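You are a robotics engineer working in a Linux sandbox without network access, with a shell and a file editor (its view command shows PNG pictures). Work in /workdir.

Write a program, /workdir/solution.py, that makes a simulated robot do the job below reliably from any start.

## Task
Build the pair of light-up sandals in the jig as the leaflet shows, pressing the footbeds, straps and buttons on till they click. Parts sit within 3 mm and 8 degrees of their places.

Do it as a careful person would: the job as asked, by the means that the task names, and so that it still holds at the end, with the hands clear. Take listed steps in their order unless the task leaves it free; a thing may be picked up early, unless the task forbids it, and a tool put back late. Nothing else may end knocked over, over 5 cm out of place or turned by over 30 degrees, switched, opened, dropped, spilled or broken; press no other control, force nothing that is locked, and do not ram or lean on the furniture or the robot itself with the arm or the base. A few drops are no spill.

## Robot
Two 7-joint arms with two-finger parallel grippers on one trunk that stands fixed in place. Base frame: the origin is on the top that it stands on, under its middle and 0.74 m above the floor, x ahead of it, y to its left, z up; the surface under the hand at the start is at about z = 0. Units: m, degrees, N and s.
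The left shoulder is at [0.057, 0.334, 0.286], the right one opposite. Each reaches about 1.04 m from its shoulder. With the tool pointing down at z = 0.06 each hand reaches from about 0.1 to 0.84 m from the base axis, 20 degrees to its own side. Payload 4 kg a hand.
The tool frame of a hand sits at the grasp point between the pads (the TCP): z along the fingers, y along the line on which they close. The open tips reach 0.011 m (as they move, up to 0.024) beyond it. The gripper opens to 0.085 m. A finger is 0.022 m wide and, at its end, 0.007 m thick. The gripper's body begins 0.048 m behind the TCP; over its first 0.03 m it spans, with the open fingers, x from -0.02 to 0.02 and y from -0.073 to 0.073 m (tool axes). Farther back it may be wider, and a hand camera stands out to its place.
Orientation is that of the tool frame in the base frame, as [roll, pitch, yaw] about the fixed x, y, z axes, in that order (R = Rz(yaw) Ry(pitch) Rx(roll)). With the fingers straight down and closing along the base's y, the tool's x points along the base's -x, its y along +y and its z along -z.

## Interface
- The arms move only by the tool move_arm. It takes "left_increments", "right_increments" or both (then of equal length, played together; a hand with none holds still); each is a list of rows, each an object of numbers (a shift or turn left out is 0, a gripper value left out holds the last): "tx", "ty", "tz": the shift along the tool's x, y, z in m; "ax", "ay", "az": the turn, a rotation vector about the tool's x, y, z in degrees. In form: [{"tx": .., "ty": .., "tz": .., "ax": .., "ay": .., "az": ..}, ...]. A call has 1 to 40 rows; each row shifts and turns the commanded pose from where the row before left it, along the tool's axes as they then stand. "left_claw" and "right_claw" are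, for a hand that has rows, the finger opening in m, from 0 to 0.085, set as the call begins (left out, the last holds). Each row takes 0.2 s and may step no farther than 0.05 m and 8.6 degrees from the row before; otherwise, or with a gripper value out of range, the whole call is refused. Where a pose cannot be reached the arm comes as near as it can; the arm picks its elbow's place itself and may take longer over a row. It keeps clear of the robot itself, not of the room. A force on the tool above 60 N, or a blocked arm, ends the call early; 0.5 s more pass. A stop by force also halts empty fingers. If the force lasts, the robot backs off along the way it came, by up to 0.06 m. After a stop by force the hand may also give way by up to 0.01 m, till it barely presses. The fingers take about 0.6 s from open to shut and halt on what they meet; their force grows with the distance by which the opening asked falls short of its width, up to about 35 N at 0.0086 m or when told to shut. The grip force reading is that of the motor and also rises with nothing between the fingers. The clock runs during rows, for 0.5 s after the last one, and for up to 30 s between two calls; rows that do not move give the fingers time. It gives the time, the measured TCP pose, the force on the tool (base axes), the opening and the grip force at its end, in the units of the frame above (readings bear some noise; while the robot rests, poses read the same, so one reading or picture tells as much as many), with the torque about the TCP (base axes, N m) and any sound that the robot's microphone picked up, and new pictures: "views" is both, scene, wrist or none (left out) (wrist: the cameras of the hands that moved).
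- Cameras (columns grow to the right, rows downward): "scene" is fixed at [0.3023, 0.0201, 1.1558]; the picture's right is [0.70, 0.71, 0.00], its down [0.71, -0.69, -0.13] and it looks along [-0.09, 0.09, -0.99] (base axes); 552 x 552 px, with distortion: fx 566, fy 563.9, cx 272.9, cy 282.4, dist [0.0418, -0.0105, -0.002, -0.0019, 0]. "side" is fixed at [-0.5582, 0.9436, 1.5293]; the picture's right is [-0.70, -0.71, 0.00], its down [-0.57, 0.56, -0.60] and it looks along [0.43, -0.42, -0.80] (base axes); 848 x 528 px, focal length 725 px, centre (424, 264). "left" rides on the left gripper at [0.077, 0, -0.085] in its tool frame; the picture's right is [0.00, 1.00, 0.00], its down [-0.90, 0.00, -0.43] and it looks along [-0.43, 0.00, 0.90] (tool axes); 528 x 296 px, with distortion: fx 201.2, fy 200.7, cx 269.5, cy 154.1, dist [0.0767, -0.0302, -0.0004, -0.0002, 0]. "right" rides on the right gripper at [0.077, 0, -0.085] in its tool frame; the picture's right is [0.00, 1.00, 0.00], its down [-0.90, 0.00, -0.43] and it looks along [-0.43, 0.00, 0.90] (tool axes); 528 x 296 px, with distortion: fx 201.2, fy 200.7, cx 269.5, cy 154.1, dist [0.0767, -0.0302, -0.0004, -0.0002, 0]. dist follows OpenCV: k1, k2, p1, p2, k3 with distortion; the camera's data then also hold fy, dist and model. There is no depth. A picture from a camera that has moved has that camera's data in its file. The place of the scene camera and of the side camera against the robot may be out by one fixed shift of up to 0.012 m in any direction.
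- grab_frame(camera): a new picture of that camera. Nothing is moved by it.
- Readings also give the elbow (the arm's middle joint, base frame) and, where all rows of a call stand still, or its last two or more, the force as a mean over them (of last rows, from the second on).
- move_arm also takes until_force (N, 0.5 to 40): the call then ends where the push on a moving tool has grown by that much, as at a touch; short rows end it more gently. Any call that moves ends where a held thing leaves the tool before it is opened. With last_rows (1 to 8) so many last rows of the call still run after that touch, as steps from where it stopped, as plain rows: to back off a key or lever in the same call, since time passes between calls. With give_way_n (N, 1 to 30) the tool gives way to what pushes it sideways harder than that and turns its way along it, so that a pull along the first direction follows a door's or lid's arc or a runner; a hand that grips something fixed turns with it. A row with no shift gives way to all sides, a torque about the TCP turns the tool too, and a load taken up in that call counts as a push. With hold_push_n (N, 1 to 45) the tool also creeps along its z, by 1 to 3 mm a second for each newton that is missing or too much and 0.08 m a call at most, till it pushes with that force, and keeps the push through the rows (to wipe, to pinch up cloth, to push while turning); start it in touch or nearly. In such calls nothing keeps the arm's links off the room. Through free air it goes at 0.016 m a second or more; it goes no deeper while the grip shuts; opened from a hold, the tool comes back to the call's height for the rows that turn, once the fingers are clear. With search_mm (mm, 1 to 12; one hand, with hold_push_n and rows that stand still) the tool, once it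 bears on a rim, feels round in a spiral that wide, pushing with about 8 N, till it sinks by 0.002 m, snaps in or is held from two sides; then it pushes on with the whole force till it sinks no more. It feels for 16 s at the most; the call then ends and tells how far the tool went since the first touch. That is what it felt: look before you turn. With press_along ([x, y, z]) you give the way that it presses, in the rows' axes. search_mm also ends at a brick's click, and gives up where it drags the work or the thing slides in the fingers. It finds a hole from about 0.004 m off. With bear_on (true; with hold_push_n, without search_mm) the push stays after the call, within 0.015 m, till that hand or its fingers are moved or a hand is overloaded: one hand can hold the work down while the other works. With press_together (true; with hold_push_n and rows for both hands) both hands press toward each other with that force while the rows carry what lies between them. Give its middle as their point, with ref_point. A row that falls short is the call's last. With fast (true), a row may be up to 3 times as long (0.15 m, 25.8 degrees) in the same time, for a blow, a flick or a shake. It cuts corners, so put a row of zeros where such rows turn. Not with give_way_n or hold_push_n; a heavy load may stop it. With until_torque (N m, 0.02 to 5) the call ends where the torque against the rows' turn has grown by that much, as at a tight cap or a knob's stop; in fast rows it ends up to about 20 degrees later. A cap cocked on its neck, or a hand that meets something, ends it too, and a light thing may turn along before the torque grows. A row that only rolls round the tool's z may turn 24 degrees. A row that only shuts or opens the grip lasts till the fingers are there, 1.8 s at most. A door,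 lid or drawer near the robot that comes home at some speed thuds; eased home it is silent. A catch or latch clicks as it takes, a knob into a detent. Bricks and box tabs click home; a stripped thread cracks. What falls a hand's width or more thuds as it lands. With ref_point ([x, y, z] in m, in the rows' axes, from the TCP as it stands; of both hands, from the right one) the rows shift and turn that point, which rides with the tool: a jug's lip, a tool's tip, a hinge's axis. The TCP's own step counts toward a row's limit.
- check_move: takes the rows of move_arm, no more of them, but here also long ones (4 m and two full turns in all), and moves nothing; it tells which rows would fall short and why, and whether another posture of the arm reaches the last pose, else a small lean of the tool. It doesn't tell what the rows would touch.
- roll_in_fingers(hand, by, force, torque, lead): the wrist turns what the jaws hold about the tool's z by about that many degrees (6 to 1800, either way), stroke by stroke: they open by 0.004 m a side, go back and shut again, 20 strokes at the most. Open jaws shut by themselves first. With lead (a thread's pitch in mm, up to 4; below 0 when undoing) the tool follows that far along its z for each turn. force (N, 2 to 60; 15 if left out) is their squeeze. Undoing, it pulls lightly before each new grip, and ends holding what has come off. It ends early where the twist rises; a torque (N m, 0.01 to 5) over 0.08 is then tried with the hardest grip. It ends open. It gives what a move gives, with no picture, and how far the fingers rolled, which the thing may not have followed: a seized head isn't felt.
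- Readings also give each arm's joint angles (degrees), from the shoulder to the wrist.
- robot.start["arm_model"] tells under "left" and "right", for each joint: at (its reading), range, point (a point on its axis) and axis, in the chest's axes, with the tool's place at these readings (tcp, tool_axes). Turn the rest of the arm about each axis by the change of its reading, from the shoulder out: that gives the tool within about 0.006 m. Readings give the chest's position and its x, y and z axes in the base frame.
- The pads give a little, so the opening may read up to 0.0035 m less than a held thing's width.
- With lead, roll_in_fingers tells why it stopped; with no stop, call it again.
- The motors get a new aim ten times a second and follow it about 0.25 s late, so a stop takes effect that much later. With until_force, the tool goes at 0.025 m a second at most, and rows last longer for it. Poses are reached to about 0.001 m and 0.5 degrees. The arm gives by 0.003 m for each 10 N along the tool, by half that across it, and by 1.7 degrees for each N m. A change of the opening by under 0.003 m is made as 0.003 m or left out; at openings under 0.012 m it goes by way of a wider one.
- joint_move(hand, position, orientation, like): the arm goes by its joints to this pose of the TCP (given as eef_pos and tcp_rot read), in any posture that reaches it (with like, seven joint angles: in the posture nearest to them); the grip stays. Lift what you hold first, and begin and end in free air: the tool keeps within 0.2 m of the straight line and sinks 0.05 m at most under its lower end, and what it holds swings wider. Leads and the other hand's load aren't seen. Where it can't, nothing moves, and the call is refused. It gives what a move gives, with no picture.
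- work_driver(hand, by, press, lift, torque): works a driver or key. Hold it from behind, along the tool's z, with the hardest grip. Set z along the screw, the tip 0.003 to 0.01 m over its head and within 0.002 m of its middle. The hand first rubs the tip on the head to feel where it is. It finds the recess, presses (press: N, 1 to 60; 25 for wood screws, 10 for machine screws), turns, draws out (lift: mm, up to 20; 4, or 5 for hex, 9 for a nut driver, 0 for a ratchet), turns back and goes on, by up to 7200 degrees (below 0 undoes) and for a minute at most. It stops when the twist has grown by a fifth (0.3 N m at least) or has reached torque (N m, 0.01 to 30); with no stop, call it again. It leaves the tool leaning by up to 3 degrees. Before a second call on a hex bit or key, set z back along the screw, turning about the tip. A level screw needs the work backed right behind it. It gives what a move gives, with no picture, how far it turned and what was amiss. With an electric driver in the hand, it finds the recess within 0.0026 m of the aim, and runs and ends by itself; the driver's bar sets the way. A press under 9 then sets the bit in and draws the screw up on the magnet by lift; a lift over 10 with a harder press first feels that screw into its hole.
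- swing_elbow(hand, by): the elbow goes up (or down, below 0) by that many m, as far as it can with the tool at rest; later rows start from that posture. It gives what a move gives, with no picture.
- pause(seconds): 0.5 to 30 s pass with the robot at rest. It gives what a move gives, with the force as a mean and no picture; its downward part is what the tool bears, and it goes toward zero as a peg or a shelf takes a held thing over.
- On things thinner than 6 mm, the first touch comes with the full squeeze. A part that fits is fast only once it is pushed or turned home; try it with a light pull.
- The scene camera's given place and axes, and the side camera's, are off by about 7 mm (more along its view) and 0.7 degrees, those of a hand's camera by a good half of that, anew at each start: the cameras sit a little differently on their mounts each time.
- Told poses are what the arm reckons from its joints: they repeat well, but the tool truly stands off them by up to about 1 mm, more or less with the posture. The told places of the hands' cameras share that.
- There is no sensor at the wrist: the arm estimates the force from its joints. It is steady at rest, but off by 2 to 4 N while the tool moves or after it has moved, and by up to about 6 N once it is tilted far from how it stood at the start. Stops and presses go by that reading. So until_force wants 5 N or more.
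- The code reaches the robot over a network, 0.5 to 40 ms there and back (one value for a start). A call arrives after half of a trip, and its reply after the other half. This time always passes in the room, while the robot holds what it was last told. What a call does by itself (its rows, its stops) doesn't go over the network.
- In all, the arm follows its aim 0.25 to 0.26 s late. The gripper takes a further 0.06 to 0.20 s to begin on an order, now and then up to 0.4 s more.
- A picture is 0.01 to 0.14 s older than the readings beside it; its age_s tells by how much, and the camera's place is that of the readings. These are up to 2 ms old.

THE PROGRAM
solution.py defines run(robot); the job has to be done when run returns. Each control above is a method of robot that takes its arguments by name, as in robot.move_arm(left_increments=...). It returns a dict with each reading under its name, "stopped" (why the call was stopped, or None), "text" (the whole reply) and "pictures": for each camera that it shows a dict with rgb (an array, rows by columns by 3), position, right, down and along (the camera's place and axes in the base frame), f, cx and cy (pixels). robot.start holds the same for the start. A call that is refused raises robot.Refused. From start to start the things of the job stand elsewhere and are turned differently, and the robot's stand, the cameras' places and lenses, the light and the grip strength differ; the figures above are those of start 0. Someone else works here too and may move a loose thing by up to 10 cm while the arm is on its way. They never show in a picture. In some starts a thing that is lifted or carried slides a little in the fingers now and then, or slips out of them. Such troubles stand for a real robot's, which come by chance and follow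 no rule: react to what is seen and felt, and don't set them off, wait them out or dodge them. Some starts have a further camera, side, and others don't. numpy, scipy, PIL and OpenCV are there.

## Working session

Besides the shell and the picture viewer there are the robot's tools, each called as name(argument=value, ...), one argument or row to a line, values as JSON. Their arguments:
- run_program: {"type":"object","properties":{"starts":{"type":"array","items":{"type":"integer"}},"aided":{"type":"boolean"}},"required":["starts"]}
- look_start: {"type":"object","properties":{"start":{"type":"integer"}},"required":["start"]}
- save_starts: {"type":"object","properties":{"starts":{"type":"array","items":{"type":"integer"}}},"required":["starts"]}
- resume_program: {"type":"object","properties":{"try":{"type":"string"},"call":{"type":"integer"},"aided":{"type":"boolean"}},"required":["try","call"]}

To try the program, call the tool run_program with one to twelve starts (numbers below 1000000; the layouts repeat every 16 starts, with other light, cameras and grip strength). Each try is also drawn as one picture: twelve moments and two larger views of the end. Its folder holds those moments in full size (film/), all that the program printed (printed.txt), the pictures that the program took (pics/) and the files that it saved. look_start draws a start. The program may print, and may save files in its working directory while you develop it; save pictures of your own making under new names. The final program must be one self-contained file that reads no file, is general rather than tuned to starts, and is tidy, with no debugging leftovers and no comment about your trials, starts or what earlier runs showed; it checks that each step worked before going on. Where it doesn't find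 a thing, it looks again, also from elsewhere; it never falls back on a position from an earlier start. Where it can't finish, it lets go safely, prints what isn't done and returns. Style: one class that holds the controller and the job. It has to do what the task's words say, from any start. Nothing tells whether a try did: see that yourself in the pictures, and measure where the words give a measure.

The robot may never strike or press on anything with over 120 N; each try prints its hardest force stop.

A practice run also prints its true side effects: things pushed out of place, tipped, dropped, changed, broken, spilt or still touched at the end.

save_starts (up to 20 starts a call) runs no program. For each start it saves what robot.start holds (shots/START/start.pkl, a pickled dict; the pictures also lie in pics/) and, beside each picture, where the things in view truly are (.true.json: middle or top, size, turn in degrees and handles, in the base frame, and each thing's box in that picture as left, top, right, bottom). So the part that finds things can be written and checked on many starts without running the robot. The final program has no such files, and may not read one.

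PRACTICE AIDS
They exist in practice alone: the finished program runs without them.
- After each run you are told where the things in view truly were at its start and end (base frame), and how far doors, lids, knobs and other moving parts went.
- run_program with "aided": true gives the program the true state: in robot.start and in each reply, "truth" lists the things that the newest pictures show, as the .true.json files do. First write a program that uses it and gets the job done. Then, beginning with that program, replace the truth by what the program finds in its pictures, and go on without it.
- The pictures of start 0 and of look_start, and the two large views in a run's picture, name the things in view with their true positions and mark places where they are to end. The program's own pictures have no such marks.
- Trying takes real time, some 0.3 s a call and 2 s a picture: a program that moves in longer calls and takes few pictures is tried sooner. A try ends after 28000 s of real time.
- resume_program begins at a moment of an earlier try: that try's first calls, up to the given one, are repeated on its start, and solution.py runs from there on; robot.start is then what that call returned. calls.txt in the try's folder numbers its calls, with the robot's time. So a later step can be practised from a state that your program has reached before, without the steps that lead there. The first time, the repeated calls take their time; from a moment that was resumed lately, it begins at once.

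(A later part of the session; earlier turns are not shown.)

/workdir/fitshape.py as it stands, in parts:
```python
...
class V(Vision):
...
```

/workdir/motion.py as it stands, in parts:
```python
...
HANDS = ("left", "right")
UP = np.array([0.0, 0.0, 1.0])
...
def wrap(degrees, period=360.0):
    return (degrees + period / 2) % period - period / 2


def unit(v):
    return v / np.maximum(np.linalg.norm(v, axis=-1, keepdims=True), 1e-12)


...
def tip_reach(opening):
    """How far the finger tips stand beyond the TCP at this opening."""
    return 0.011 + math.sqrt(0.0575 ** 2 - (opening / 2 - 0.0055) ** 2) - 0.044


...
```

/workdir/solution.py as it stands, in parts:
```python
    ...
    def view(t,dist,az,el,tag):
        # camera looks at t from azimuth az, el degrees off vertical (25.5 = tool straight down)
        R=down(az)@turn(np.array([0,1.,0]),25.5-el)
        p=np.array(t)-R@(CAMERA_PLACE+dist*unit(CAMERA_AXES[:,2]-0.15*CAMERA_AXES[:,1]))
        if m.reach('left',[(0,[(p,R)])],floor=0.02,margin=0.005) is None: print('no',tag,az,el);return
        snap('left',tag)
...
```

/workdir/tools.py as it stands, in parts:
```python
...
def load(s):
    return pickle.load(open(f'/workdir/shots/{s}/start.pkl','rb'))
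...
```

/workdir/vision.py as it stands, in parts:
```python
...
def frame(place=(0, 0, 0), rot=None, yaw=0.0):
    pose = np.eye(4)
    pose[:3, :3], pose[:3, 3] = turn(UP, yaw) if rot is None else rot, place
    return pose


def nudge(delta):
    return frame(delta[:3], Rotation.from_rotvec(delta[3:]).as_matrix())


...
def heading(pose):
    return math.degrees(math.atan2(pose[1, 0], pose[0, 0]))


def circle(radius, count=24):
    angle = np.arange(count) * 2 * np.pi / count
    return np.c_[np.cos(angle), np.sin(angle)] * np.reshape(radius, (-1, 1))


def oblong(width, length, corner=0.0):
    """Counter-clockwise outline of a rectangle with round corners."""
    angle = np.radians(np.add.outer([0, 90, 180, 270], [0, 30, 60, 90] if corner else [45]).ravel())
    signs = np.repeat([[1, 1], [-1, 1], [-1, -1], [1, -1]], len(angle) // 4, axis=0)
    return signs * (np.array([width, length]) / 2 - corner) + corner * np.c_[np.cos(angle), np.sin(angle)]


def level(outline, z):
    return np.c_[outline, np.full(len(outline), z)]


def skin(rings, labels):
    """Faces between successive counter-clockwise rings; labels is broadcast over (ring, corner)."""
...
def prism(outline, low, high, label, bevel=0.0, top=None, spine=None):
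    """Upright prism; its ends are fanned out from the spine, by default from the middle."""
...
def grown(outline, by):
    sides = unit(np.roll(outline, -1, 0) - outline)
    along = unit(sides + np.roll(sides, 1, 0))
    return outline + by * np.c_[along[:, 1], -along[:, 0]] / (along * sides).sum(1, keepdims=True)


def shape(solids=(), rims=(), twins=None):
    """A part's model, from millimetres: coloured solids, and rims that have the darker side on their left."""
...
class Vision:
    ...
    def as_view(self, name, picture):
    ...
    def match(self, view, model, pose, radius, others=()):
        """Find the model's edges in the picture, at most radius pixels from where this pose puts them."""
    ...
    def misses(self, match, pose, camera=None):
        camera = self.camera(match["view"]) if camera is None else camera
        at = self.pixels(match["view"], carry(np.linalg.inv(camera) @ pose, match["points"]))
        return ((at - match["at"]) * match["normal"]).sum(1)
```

```bash
cd /workdir; cat > models.py <<'E'
from vision import *
from scipy.interpolate import CubicSpline

# The right outsole's outline in mm: x to the little toe's side, y toward the toes.
SOLE = np.array([
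    (3.0, -87.7), (15.2, -83.9), (25.2, -75.1), (30.5, -63.1), (31.3, -50.3), (31.0, -38.1), (30.6, -26.1),
    (31.8, -12.6), (32.3, 0.2), (33.9, 12.1), (38.3, 25.8), (38.9, 39.0), (39.0, 51.2), (35.9, 63.3), (28.2, 73.7),
    (18.0, 81.0), (6.3, 85.6), (-6.0, 87.6), (-18.5, 87.4), (-29.9, 81.8), (-36.7, 70.2), (-39.1, 56.7), (-39.2, 44.2),
    (-39.0, 30.7), (-36.9, 20.0), (-32.9, 7.3), (-32.4, -8.0), (-29.8, -20.1), (-27.7, -30.7), (-30.8, -41.9),
    (-31.4, -54.1), (-29.7, -66.9), (-21.7, -79.1), (-9.8, -86.3), (3.0, -87.7)])
NEST_X, NEST_FLOOR, JIG_TOP = 53.36, 10.6, 15.0
SOLE_TOP, BED_FLOOR, POCKET_FLOOR = 17.9, 14.0, 5.0


def sole_outline(side, by=0.0):
    points = CubicSpline(np.arange(len(SOLE)), SOLE, bc_type="periodic")(np.arange(0, len(SOLE) - 1, 0.5))
    points = grown(points, by)
    return points if side == "right" else points[::-1] * [-1, 1]


def sole_spine(outline):
    return np.c_[np.zeros(len(outline)), outline[:, 1].clip(-55, 50)]


def jig_shape():
    solids = []
    for side, x in (("left", -NEST_X), ("right", NEST_X)):
        rim = sole_outline(side, 0.64)
        rings = [level(grown(rim, 8), JIG_TOP), level(rim, JIG_TOP), level(rim, NEST_FLOOR),
                 level(sole_spine(rim), NEST_FLOOR)]
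        solids.append(skin(np.array(rings) + [x, 0, 0], [["dark"], ["dark"], ["light"]]))
    return shape(solids)


def outsole_shape(side, filled=0):
    """The outsole's rims; the first `filled` of the light's, shank's and cushion's pockets are left out."""
    pockets = [oblong(21.4, 28.4, 3) + [0, -56.6], oblong(13.3, 39.4, 3) + [0, -11.1], circle(17.77, 32) + [0, 41.5]]
    slots = [oblong(13.6, 4.6) + [0, -83.2]]
    for x, y, length in ((34.14, 39.4, 17.6), (27.1, -3.0, 17.6), (26.7, -53.6, 13.6)):
        slots += [oblong(4.6, length) + [sign * x, y] for sign in (-1, 1)]
    rims = [level(p, BED_FLOOR) for p in pockets[filled:]] + [level(s, SOLE_TOP) for s in slots]
    outline = sole_outline(side)
    model = shape([prism(outline, 0, BED_FLOOR - 0.5, "hidden", spine=sole_spine(outline))],
                  rims + [level(outline[::-1], SOLE_TOP)])
    return dict(model, patch=shape([prism(grown(p, -1), BED_FLOOR - 1, BED_FLOOR, "brown") for p in pockets]))


def footbed_shape(side):
    outline = sole_outline(side, -9.45)
    return shape([prism(outline, 0, 9.65, "teal", 0.8, spine=sole_spine(outline))])


def band(path, outward, wide, widths, bead, body, trim):
    """A strap along a path, with a piping of radius `bead` on both edges."""
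    angle = np.radians([-40, 0, 45, 90, 135, 180, 220])
    rings = []
    for point, out, width in zip(path, outward, widths):
        half = np.c_[bead * np.cos(angle), width / 2 - bead + bead * np.sin(angle)]
        half[[0, -1], 0] = 1.62, -1.62
        section = np.vstack([half, -half])
        rings.append(point + section[:, :1] * out + section[:, 1:] * wide)
    return skin([np.tile(path[0], (14, 1)), *rings, np.tile(path[-1], (14, 1))], ([trim] * 6 + [body]) * 2)


def bow(half_span, foot, knee, crown, power):
    """Points and outward normals of an arch on two straight legs, from its right foot to its left."""
    angle = np.linspace(0, np.pi, 19)
    x, rise = np.sign(np.cos(angle)) * abs(np.cos(angle)) ** power, abs(np.sin(angle)) ** power
    points = np.vstack([[half_span, foot], np.c_[half_span * x, knee + (crown - knee) * rise], [-half_span, foot]])
    along = unit(np.gradient(points, axis=0))
    along[:2], along[-2:] = (0, 1), (0, -1)
    return points, np.c_[along[:, 1], -along[:, 0]]


def arch_shape(half_span, crown, boss, stud, body, trim):
    points, outward = bow(half_span, 10.2, 17.2, crown, 0.85)
    widths = 19.2 + 4.7 * (points[:, 1] - 10.2) / (crown - 10.2)
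    solids = [band(np.insert(points, 1, 0, 1), np.insert(outward, 1, 0, 1), np.array([0, 1, 0]), widths, 1.9, body, trim),
              prism(circle(7.5, 16), crown, boss, body), prism(circle(3.05, 16), boss, stud, "light", 1.0)]
    return shape(solids + [prism(oblong(3.2, 15.9) + [x, 0], 0, 10.2, body) for x in (-half_span, half_span)])


def heel_shape():
    points, outward = bow(26.72, -18.8, -10.1, 17.0, 1.0)
    legs = [oblong(3.2, 12.1) + [x, 12.75] for x in (-26.72, 26.72)] + [oblong(12.1, 3.2) + [0, -17]]
    return shape([band(level(-points, 37.6), level(outward, 0), UP, np.full(len(points), 20.2), 1.1, "orange", "blue")]
                 + [prism(leg, 0, 29.5, "orange") for leg in legs])


def flower_shape():
    angle = np.radians(wrap(np.arange(48) * 7.5, 60))
    petals = circle(6.35 * np.cos(angle) + np.sqrt(4.66 ** 2 - (6.35 * np.sin(angle)) ** 2), 48)
    return shape([prism(petals, 5.3, 9.5, "yellow"), prism(circle(7.5), 0, 5.3, "yellow"),
                  prism(circle(3.5), 9.5, 10, "light")])


def finger_shape(opening):
    """The two pads in the tool's frame, with the links behind them."""
    half, tip = 500 * opening + 0.35, 1000 * tip_reach(opening) - 1.2
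    solids = []
    for sign in (-1, 1):
        quads, labels = prism(oblong(21.9, 37, 4.7) + [0, tip - 18.5], *sorted([sign * half, sign * (half + 7.7)]), "dark")
        solids += [(quads[..., [0, 2, 1]] * [1, -1, 1], labels),
                   prism(oblong(28, 40) + [0, sign * (half + 20)], -70, tip - 33, "hidden"),
                   prism(oblong(18, 14) + [0, sign * (half + 12)], -40, tip - 14, "hidden")]
    return shape(solids)


def part_shapes():
    shapes = {
        "light module": shape([prism(oblong(20, 27, 3.1), 0, 8.55, "green", 0.7), prism(circle(6.3), 8.55, 8.7, "light")]),
        "arch shank": shape([prism(oblong(12, 38, 2.7), 0, 8.6, "dark", 1.4)]),
        "ball cushion": shape([prism(circle(17, 32), 0, 8.6, "pink", 1.3)]),
        "toe strap": arch_shape(34.15, 41.9, 44.3, 48.6, "orange", "blue"),
        "instep strap": arch_shape(27.15, 52.8, 55.4, 59.5, "blue", "orange"),
        "heel strap": heel_shape(),
        "round button": shape([prism(circle(7.8), 0, 10.4, "red", 0.6)]),
        "flower button": flower_shape()}
    for side in HANDS:
        shapes[side + " outsole"], shapes[side + " footbed"] = outsole_shape(side), footbed_shape(side)
    return shapes
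E
cat >> vision.py <<'E'

    def fit(self, views, model, pose, sigma, radii=(5, 3, 2), pivot=None, others=(), prior=None):
        """Pose at which the model's edges meet those in the pictures, and the share of its edges that do.

        sigma is how far it may shift (mm) and turn (degrees) from the prior, along and about the pivot's axes."""
        prior = pose if prior is None else prior
        pivot = prior if pivot is None else pivot
        sigma = np.r_[np.array(sigma[:3]) / 1000, np.radians(sigma[3:])] + 1e-7
        rest = np.linalg.inv(pivot) @ prior
        first = np.linalg.inv(pivot) @ pose @ np.linalg.inv(rest)
        delta = np.r_[first[:3, 3], Rotation.from_matrix(first[:3, :3]).as_rotvec()]
        for radius in radii:
            matches = [self.match(view, model, pose, radius, [*others, *view.get("hiders", ())]) for view in views]
            count = sum(len(m["points"]) for m in matches)
            if count < 6:
                return pose, 0.0

            def errors(d):
                return np.concatenate([self.misses(m, pivot @ nudge(d) @ rest) for m in matches])

            now = errors(delta)
            slopes = np.stack([(errors(delta + 1e-5 * axis) - now) / 1e-5 for axis in np.eye(6)], 1)
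            change = np.zeros(6)
            for scale in (0.6, 0.4, 0.25, 0.18, 0.18, 0.18):
                weight = 1 / (1 + ((now + slopes @ change) / (scale * radius)) ** 2) * 500 * len(views) / max(count, 40)
                change = -np.linalg.solve((slopes.T * weight) @ slopes + np.diag(sigma ** -2),
                                          (slopes.T * weight) @ now + delta / sigma ** 2)
            delta = delta + change
            pose = pivot @ nudge(delta) @ rest
        return pose, (abs(errors(delta)) < 0.7).sum() / sum(m["expected"] for m in matches)
E
cat > s7.py <<'E'
from fitshape import V,tools,pickle,overlay
from models import *
import time
S=pickle.load(open('runs/005_start0/shots.pkl','rb')); v=V()
W=[v.as_view('left',s) for s in S]
v.mount=pickle.load(open('tmp/mount1.pkl','rb'))[0]; M=part_shapes(); M['jig']=jig_shape(); F=finger_shape(.0852)
T={'light':('light module',244.74,707.82,-136.23),'shank':('arch shank',336.26,632.33,-109.89),'cushion':('ball cushion',97.62,-83.28,0),'round':('round button',447.96,98.98,0),'flower':('flower button',386.38,500.23,-124.23),'bedR':('right footbed',267.25,485.58,-61.36),'outR':('right outsole',286.05,-29.3,-98.87),'jig':('jig',274.4,170.19,-90.06),'toe':('toe strap',116.4,640.5,-153.74),'instep':('instep strap',417.5,196.29,-137.15),'heel':('heel strap',431.84,433.25,-68.16)}
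for tag,(n,x,y,a) in T.items():
    P=frame([x/1e3,y/1e3,0],yaw=a); R=[];t=time.time()
    for i,(w,s) in enumerate(zip(W,S)):
        if s['tag']!=tag or i in(14,15,16): continue
        w['hiders']=[(F,frame(*s['tool']))]
        Q,q=v.fit([w],M[n],P@nudge([.001,-.001,0,0,0,.03]),(5,5,5,0,0,10)); Q2,q2=v.fit([w],M[n],P@nudge([.001,-.001,0,0,0,.03]),(5,5,0,0,0,10))
        R.append([*(Q-P)[:3,3]*1e3,*(Q2-P)[:2,3]*1e3,wrap(heading(Q2)-a),q2])
    print(n,'z:',np.array(R)[:,2].round(1),'xy rms z fixed',np.std(R,0)[3:6].round(2),'mean',np.mean(R,0)[3:6].round(2),'q',np.array(R)[:,6].min().round(2),round((time.time()-t)/len(R)/2,2),'s')
E
python3 s7.py
```

```text
light module z: [-2.   1.2 -0.5  1.  -2.4  0.9 -2.8  1.4] xy rms z fixed [0.15 0.21 0.52] mean [ 0.01 -0.01 -0.02] q 0.43 0.01 s
arch shank z: [-3.   1.2 -3.7  0.8 -2.3  1.  -4.2  0.9] xy rms z fixed [0.43 0.43 0.62] mean [ 0.02 -0.04  0.13] q 0.6 0.01 s
ball cushion z: [ 0.2 -2.5 -2.3 -2.5  0.4] xy rms z fixed [0.34 0.39 2.57] mean [-0.1   0.02  2.45] q 0.78 0.01 s
round button z: [-3.7  0.5] xy rms z fixed [0.28 0.08 1.85] mean [-0.12  0.01  1.71] q 0.83 0.01 s
flower button z: [ 0.3  1.  -1.9  0.9 -0.4  1.2  0.3  0.5] xy rms z fixed [0.21 0.13 0.42] mean [-0.02 -0.03  0.29] q 0.77 0.01 s
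right footbed z: [ 0.2  0.5  0.2 -0.2] xy rms z fixed [0.27 0.31 0.04] mean [ 0.97 -0.39  0.26] q 0.61 0.03 s
right outsole z: [ 0.  -0.2  0.1  0.5  0.2  0.1 -0.   0.  -0.3] xy rms z fixed [0.2  0.18 0.05] mean [0.   0.   0.03] q 0.96 0.03 s
jig z: [ 0.   0.   0.1  0.   0.3 -0.2 -0.1  0.1  0.2 -0.9 -0.2 -0.   0.3 -0.9] xy rms z fixed [0.24 0.17 0.04] mean [0.91 0.   0.01] q 0.99 0.06 s
toe strap z: [ 0.1  0.1  0.9  0.3  0.5 -0.7  0.4 -0.  -0.4  0.1] xy rms z fixed [0.27 0.18 0.03] mean [-0.01  0.    0.01] q 0.75 0.05 s
instep strap z: [ 0.2 -0.2  0.4  0.3 -0.6  0.  -0.1  0.4  0.   0.7 -0.  -0. ] xy rms z fixed [0.32 0.26 0.12] mean [-0.02 -0.    0.05] q 0.7 0.05 s
heel strap z: [ 0.6 -0.2 -0.1  0.1 -0.2  0.   0.3  0.5  0.2 -0. ] xy rms z fixed [0.21 0.18 0.15] mean [-0.04 -0.02 -0.01] q 0.49 0.06 s
```

```bash
cd /workdir && ls -la && cat motion.py
```

```text
total 132
drwxr-xr-x  8 agent agent  4096 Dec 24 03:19 .
drwxr-xr-x 22 root  root   4096 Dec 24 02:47 ..
drwxr-xr-x  2 agent agent  4096 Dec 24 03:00 __pycache__
-rw-r--r--  1 agent agent  8882 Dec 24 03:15 fitshape.py
-rw-r--r--  1 agent agent  2265 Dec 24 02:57 kin.py
-rw-r--r--  1 agent agent  2098 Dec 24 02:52 lib.py
-rw-r--r--  1 agent agent  6302 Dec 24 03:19 models.py
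-rw-r--r--  1 agent agent 14046 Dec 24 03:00 motion.py
drwxr-xr-x  2 agent agent  4096 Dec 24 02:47 pics
drwxr-xr-x  6 agent agent  4096 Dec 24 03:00 runs
-rw-r--r--  1 agent agent  1310 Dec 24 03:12 s1.py
-rw-r--r--  1 agent agent   662 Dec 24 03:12 s2.py
-rw-r--r--  1 agent agent  3816 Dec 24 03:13 s3.py
-rw-r--r--  1 agent agent  1093 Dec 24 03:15 s4.py
-rw-r--r--  1 agent agent  1125 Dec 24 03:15 s5.py
-rw-r--r--  1 agent agent  1049 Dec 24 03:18 s6.py
-rw-r--r--  1 agent agent  1411 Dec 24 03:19 s7.py
drwxr-xr-x 18 agent agent  4096 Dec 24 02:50 shots
-rw-r--r--  1 agent agent  1701 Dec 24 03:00 solution.py
drwxr-xr-x  3 agent agent  4096 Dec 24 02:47 start0
drwxr-xr-x  2 agent agent  4096 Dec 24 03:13 tmp
-rw-r--r--  1 agent agent  2185 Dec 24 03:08 tools.py
-rw-r--r--  1 agent agent 13791 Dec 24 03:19 vision.py
import math

import cv2
import numpy as np
from scipy.optimize import least_squares
from scipy.spatial.transform import Rotation

HANDS = ("left", "right")
UP = np.array([0.0, 0.0, 1.0])
OPEN = 0.085
CAMERA_PLACE = np.array([0.0768, 0.0, -0.0845])
CAMERA_AXES = np.array([[0.0, -0.9028, -0.43], [1.0, 0.0, 0.0], [0.0, -0.43, 0.9028]])


def turn(axis, degrees):
    return Rotation.from_rotvec(np.multiply.outer(np.radians(degrees), axis)).as_matrix()


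def down(yaw):
    """Tool pointing down; at yaw 0 the camera is on the robot's side and looks ahead."""
    return turn(UP, yaw) @ np.diag([-1.0, 1.0, -1.0])


def wrap(degrees, period=360.0):
    return (degrees + period / 2) % period - period / 2


def unit(v):
    return v / np.maximum(np.linalg.norm(v, axis=-1, keepdims=True), 1e-12)


def segment_distance(points, a, b):
    t = np.clip(((points - a) * (b - a)).sum(-1) / ((b - a) ** 2).sum(-1), 0, 1)
    return np.linalg.norm(points - a - t[..., None] * (b - a), axis=-1)


def tip_reach(opening):
    """How far the finger tips stand beyond the TCP at this opening."""
    return 0.011 + math.sqrt(0.0575 ** 2 - (opening / 2 - 0.0055) ** 2) - 0.044


class Motion:
    def __init__(self, robot):
        self.robot = robot
        self.reading = robot.start
        self.random = np.random.default_rng(0)
        self.arms = {hand: self.read_arm(hand) for hand in HANDS}
        self.aim = {hand: self.pose(hand) for hand in HANDS}
        self.load = {hand: np.zeros((0, 4)) for hand in HANDS}
        self.bench = None

    # ---- kinematics

    def read_arm(self, hand):
        model = self.robot.start["arm_model"][hand]
        chest = np.array(self.robot.start["chest position"])
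        arm = dict(at=np.radians(model["at"]), range=np.radians(model["range"]), point=model["point"] + chest,
                   axis=unit(np.array(model["axis"])), tcp=model["tcp"] + chest, tool=self.pose(hand)[1])
        joints, tcp, tool, axes = (v[0] for v in self.chain(arm, np.zeros((1, 7))))
        arm.update(upright=tool, sign=np.sign([axes[i, 2 - i % 2] for i in range(7)]),
                   shoulder=np.array([*joints[0, :2], joints[1, 2]]),
                   links=np.diff([joints[1, 2], joints[3, 2], joints[5, 2], tcp[2]]))
        return arm

    @staticmethod
    def chain(arm, q):
        rot, shift, points, axes = np.tile(np.eye(3), (len(q), 1, 1)), np.zeros((len(q), 3)), [], []
        for i, (point, axis) in enumerate(zip(arm["point"], arm["axis"])):
            points.append(rot @ point + shift)
            axes.append(rot @ axis)
            rot = rot @ turn(axis, np.degrees(q[:, i] - arm["at"][i]))
            shift = points[-1] - rot @ point
        return np.stack(points, 1), rot @ arm["tcp"] + shift, rot @ arm["tool"], np.stack(axes, 1)

    def postures(self, hand, place, tool, swivel, branch):
        """Joint angles for many tool poses, each with its elbow swivel and shoulder branch, and which exist."""
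        def zyz(m, sign):
            return (np.arctan2(sign * m[:, 1, 2], sign * m[:, 0, 2]), sign * np.arccos(np.clip(m[:, 2, 2], -1, 1)),
                    np.arctan2(sign * m[:, 2, 1], -sign * m[:, 2, 0]))

        arm = self.arms[hand]
        upper, fore, wrist = arm["links"]
        aim = place
        for _ in range(3):
            span = aim - wrist * tool[:, :, 2] - arm["shoulder"]
            out = unit(span)
            length = np.clip(np.linalg.norm(span, axis=1, keepdims=True), 0.15, upper + fore - 0.004)
            ahead = (upper ** 2 - fore ** 2 + length ** 2) / (2 * length)
            above = unit(UP - out[:, 2:] * out)
            side = np.cos(swivel)[:, None] * above + np.sin(swivel)[:, None] * np.cross(out, above)
            first = (ahead * out + np.sqrt(upper ** 2 - ahead ** 2) * side) / upper
            second = (length * out - upper * first) / fore
            hinge = unit(np.cross(first, second))
            frames = [np.stack([np.cross(hinge, link), hinge, link], 2) for link in (first, second)]
            q = arm["sign"] * np.stack([*zyz(frames[0], branch), np.arccos(np.clip((first * second).sum(1), -1, 1)),
                                        *zyz(frames[1].transpose(0, 2, 1) @ tool @ arm["upright"].T, 1)], 1)
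            miss = place - self.chain(arm, q)[1]
            aim = aim + miss
        return q, np.linalg.norm(miss, axis=1) < 0.003

    def slack(self, hand, q):
        limits = self.arms[hand]["range"]
        return np.degrees(np.minimum(q - limits[:, 0], limits[:, 1] - q))

    # ---- clearance

    def balls(self, hand, q, opening):
        """The arm as balls: 6 on the upper arm, 4 on the forearm, then wrist, gripper, camera and load."""
        joints, tcp, tool, _ = self.chain(self.arms[hand], q)
        share = np.linspace(0, 1, 6)[:, None]
        upper = joints[:, 1:2] * (1 - share) + joints[:, 3:4] * share
        fore = joints[:, 3:4] * (1 - share[1:]) + joints[:, 5:6] * share[1:]
        half, tip = opening / 2, tip_reach(opening)
        body = [(0, 0, -0.25, 0.042), (0, 0, -0.2, 0.044), (0, 0, -0.15, 0.044), (0, 0, -0.1, 0.04),
                (0.082, 0, -0.096, 0.022), (0.055, 0, -0.115, 0.02), (-0.04, 0, -0.125, 0.028)]
        for side in (-1, 1):
            body += [(0.05, side * 0.022, -0.165, 0.028), (0, side * 0.05, -0.062, 0.024),
                     (0, side * (half + 0.012), tip - 0.045, 0.017), (0, side * (half + 0.002), tip - 0.011, 0.011)]
        body = np.vstack([body, self.load[hand]])
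        centres = np.concatenate([upper, fore, tcp[:, None] + body[:, :3] @ tool.transpose(0, 2, 1)], 1)
        return centres, np.r_[0.06, 0.05, 0.047, 0.047, 0.05, 0.062, 0.046, 0.044, 0.04, 0.04, 0.052, body[:, 3]]

    def clearance(self, hand, q, opening, floor):
        """Least distance of each posture from the room, the robot itself and a level floor."""
        centres, radii = self.balls(hand, q, opening)
        x, y, z = np.moveaxis(centres, -1, 0)
        jig_x, jig_y, doubt = self.bench
        leaflet = np.maximum.reduce([0.9 * (jig_x + 0.2 - x) + 0.44 * z, abs(y - jig_y) - 0.25 - doubt, z - 0.3])
        boxes = np.maximum(jig_x + 0.31 - x, z - 0.13)
        pole = np.minimum.reduce([
            segment_distance(centres, -0.05 * UP, 0.04 * UP) - 0.05,
            segment_distance(centres, np.array([-0.06, 0, 0.09]), np.array([0.05, 0, 0.09])) - 0.033,
            segment_distance(centres, np.array([0.016, 0, 0.1]), np.array([-0.2, 0, 0.9])) - 0.022])
        gaps = np.minimum.reduce([z - floor, y - (jig_y - 0.62 + doubt), jig_x + 0.48 - x, leaflet, boxes, pole])
        other = self.other(hand)
        others, other_radii = self.balls(other, self.joints(other)[None], self.opening(other))
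        gaps = np.minimum(gaps, (np.linalg.norm(centres[:, :, None] - others[0], axis=-1) - other_radii).min(2))
        for owner, first in ((other, 0), (hand, 9)):
            shoulder = self.arms[owner]["shoulder"]
            column = segment_distance(centres[:, first:], shoulder * [1, 1, 0], shoulder) - 0.048
            gaps[:, first:] = np.minimum(gaps[:, first:], column)
        own = np.linalg.norm(centres[:, 10:, None] - centres[:, None, :3], axis=-1) - radii[:3]
        gaps[:, 10:] = np.minimum(gaps[:, 10:], own.min(2))
        return (gaps - radii)[:, 1:].min(1)

    def best_postures(self, hand, options, opening=None, floor=-0.05, margin=0.008):
        """Rank (cost, [poses]) options; each result holds the option's index and the posture for its first pose."""
        opening = self.opening(hand) if opening is None else opening
        swivels = np.radians([0, -10, 10, -20, 20, -32, 32, -45, 45, -60, 60])
        index, swivel, branch = (v.ravel() for v in np.meshgrid(np.arange(len(options)), swivels, [1, -1]))
        cost = np.array([option[0] for option in options], float)[index] + 1.5 * swivel ** 2
        first = None
        for step in range(len(options[0][1])):
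            place, tool = (np.array([option[1][step][k] for option in options])[index] for k in (0, 1))
            q, exists = self.postures(hand, place, tool, swivel, branch)
            first = q if first is None else first
            slack = self.slack(hand, q)
            keep = exists & (slack.min(1) > 2) & (slack[:, ::2].min(1) > 8) & (abs(q - first).max(1) < 1.2)
            if not keep.any():
                return []
            gap = self.clearance(hand, q[keep], opening, floor)
            cost = cost[keep] + 0.5 * np.exp(-gap / 0.015) + 0.5 * np.exp(-slack[keep].min(1) / 5)
            cost += 0.5 * np.exp(-abs(q[keep, 5]) / 0.15)
            clear = gap > margin
            index, swivel, branch, first, cost = (index[keep][clear], swivel[keep][clear], branch[keep][clear],
                                                  first[keep][clear], cost[clear])
            if not clear.any():
                return []
        cost = cost + 0.08 * abs(first - self.joints(hand)).sum(1)
        return [(cost[i], index[i], first[i]) for i in np.argsort(cost)]

    def route(self, hand, goal, floor):
        """Postures that lead to the goal by straight joint moves through free air, or None."""
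        start, opening = self.joints(hand), self.opening(hand)
        ends = self.clearance(hand, np.array([start, goal]), opening, floor)

        def free(a, b):
            q = np.linspace(a, b, int(abs(b - a).max() / 0.05) + 3)
            need = np.full(len(q), 0.02)
            for end, gap in zip((start, goal), ends):
                need = np.minimum(need, gap - 0.004 + 0.02 * abs(q - end)[:, :6].max(1))
            return (self.clearance(hand, q, opening, floor) >= need).all()

        if free(start, goal):
            return [goal]
        limits = self.arms[hand]["range"]
        spread = np.array([0.5, 0.35, 0.4, 0.35, 0.3, 0.3, 0.6])
        heads, tails = [], []
        for attempt in range(400):
            via = start + self.random.uniform(0, 1) * (goal - start)
            via = np.clip(via + self.random.normal(0, spread) * min(0.3 + attempt / 100, 1.5),
                          limits[:, 0] + 0.1, limits[:, 1] - 0.1)
            if self.chain(self.arms[hand], via[None])[2][0, 2, 2] > -0.6:
                continue
            if self.clearance(hand, via[None], opening, floor)[0] < 0.025:
                continue
            head, tail = free(start, via), free(via, goal)
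            if head and tail:
                return [via, goal]
            if attempt > 60 and (head or tail):
                for far in (tails if head else heads)[-6:]:
                    if free(via, far):
                        return [via, far, goal] if head else [far, via, goal]
                (heads if head else tails).append(via)
        return None

    # ---- moving

    @staticmethod
    def other(hand):
        return HANDS[1 - HANDS.index(hand)]

    def pose(self, hand):
        tool = Rotation.from_euler("xyz", self.reading[hand + "_tcp_rot"], degrees=True).as_matrix()
        return np.array(self.reading[hand + "_eef_pos"], float), tool

    def joints(self, hand):
        return np.radians(self.reading[hand + "_joint angles"])

    def opening(self, hand):
        return min(max(self.reading[hand + "_gripper_width"], 0.0), OPEN)

    def travel(self, hand, place, tool, posture, floor=0.07):
        """Go through free air to a tool pose in the given posture; tells whether the arm got there."""
        way = self.route(hand, posture, floor)
        if way is None:
            return False
        legs = []
        for start, end in zip([self.joints(hand)] + way, way):
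            pieces = int(abs(end - start)[:6].max() / 1.3) + 1
            legs += list(np.linspace(start, end, pieces + 1)[1:])
        _, places, tools, _ = self.chain(self.arms[hand], np.array(legs))
        places[-1], tools[-1] = place, tool
        for q, p, r in zip(legs, places, tools):
            try:
                self.reading = self.robot.joint_move(
                    hand=hand, position=p.tolist(), like=np.degrees(q).tolist(),
                    orientation=Rotation.from_matrix(r).as_euler("xyz", degrees=True).tolist())
            except self.robot.Refused as refusal:
                self.note("refused", refusal)
                return False
            self.aim[hand] = self.pose(hand) if self.reading["stopped"] else (p, r)
            if self.reading["stopped"]:
                self.note("stopped", self.reading["stopped"])
                return False
        return True

    def reach(self, hand, options, **limits):
        """Travel to the first pose of the best option that can be reached; gives its index or None."""
        for _, index, posture in self.best_postures(hand, options, **limits)[:6]:
            if self.travel(hand, *options[index][1][0], posture):
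                return index
        return None

    def move(self, hand, place=None, tool=None, claw=None, step=0.03, rest=0, **how):
        """Take the commanded pose along a straight line; gives the reason if the call was stopped."""
        start, rot = self.aim[hand]
        place = start if place is None else np.asarray(place, float)
        tool = rot if tool is None else tool
        spin = Rotation.from_matrix(rot.T @ tool).as_rotvec(degrees=True)
        count = max(1, math.ceil(np.linalg.norm(place - start) / step), math.ceil(np.linalg.norm(spin) / 6))
        count = min(count, 40 - rest)
        rows = []
        for _ in range(count):
            values = np.r_[rot.T @ (place - start), spin] / count
            rows.append(dict(zip(("tx", "ty", "tz", "ax", "ay", "az"), values.tolist())))
            rot = rot @ Rotation.from_rotvec(spin / count, degrees=True).as_matrix()
        how[hand + "_increments"] = rows + [{"tz": 0.0}] * rest
        if claw is not None:
            how[hand + "_claw"] = float(np.clip(claw, 0, OPEN))
        self.reading = self.robot.move_arm(**how)
        self.aim[hand] = self.pose(hand) if self.reading["stopped"] else (place, tool)
        return self.reading["stopped"]

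    def note(self, *words):
        print(f"[{self.reading['time']:.0f}]", *words)
```

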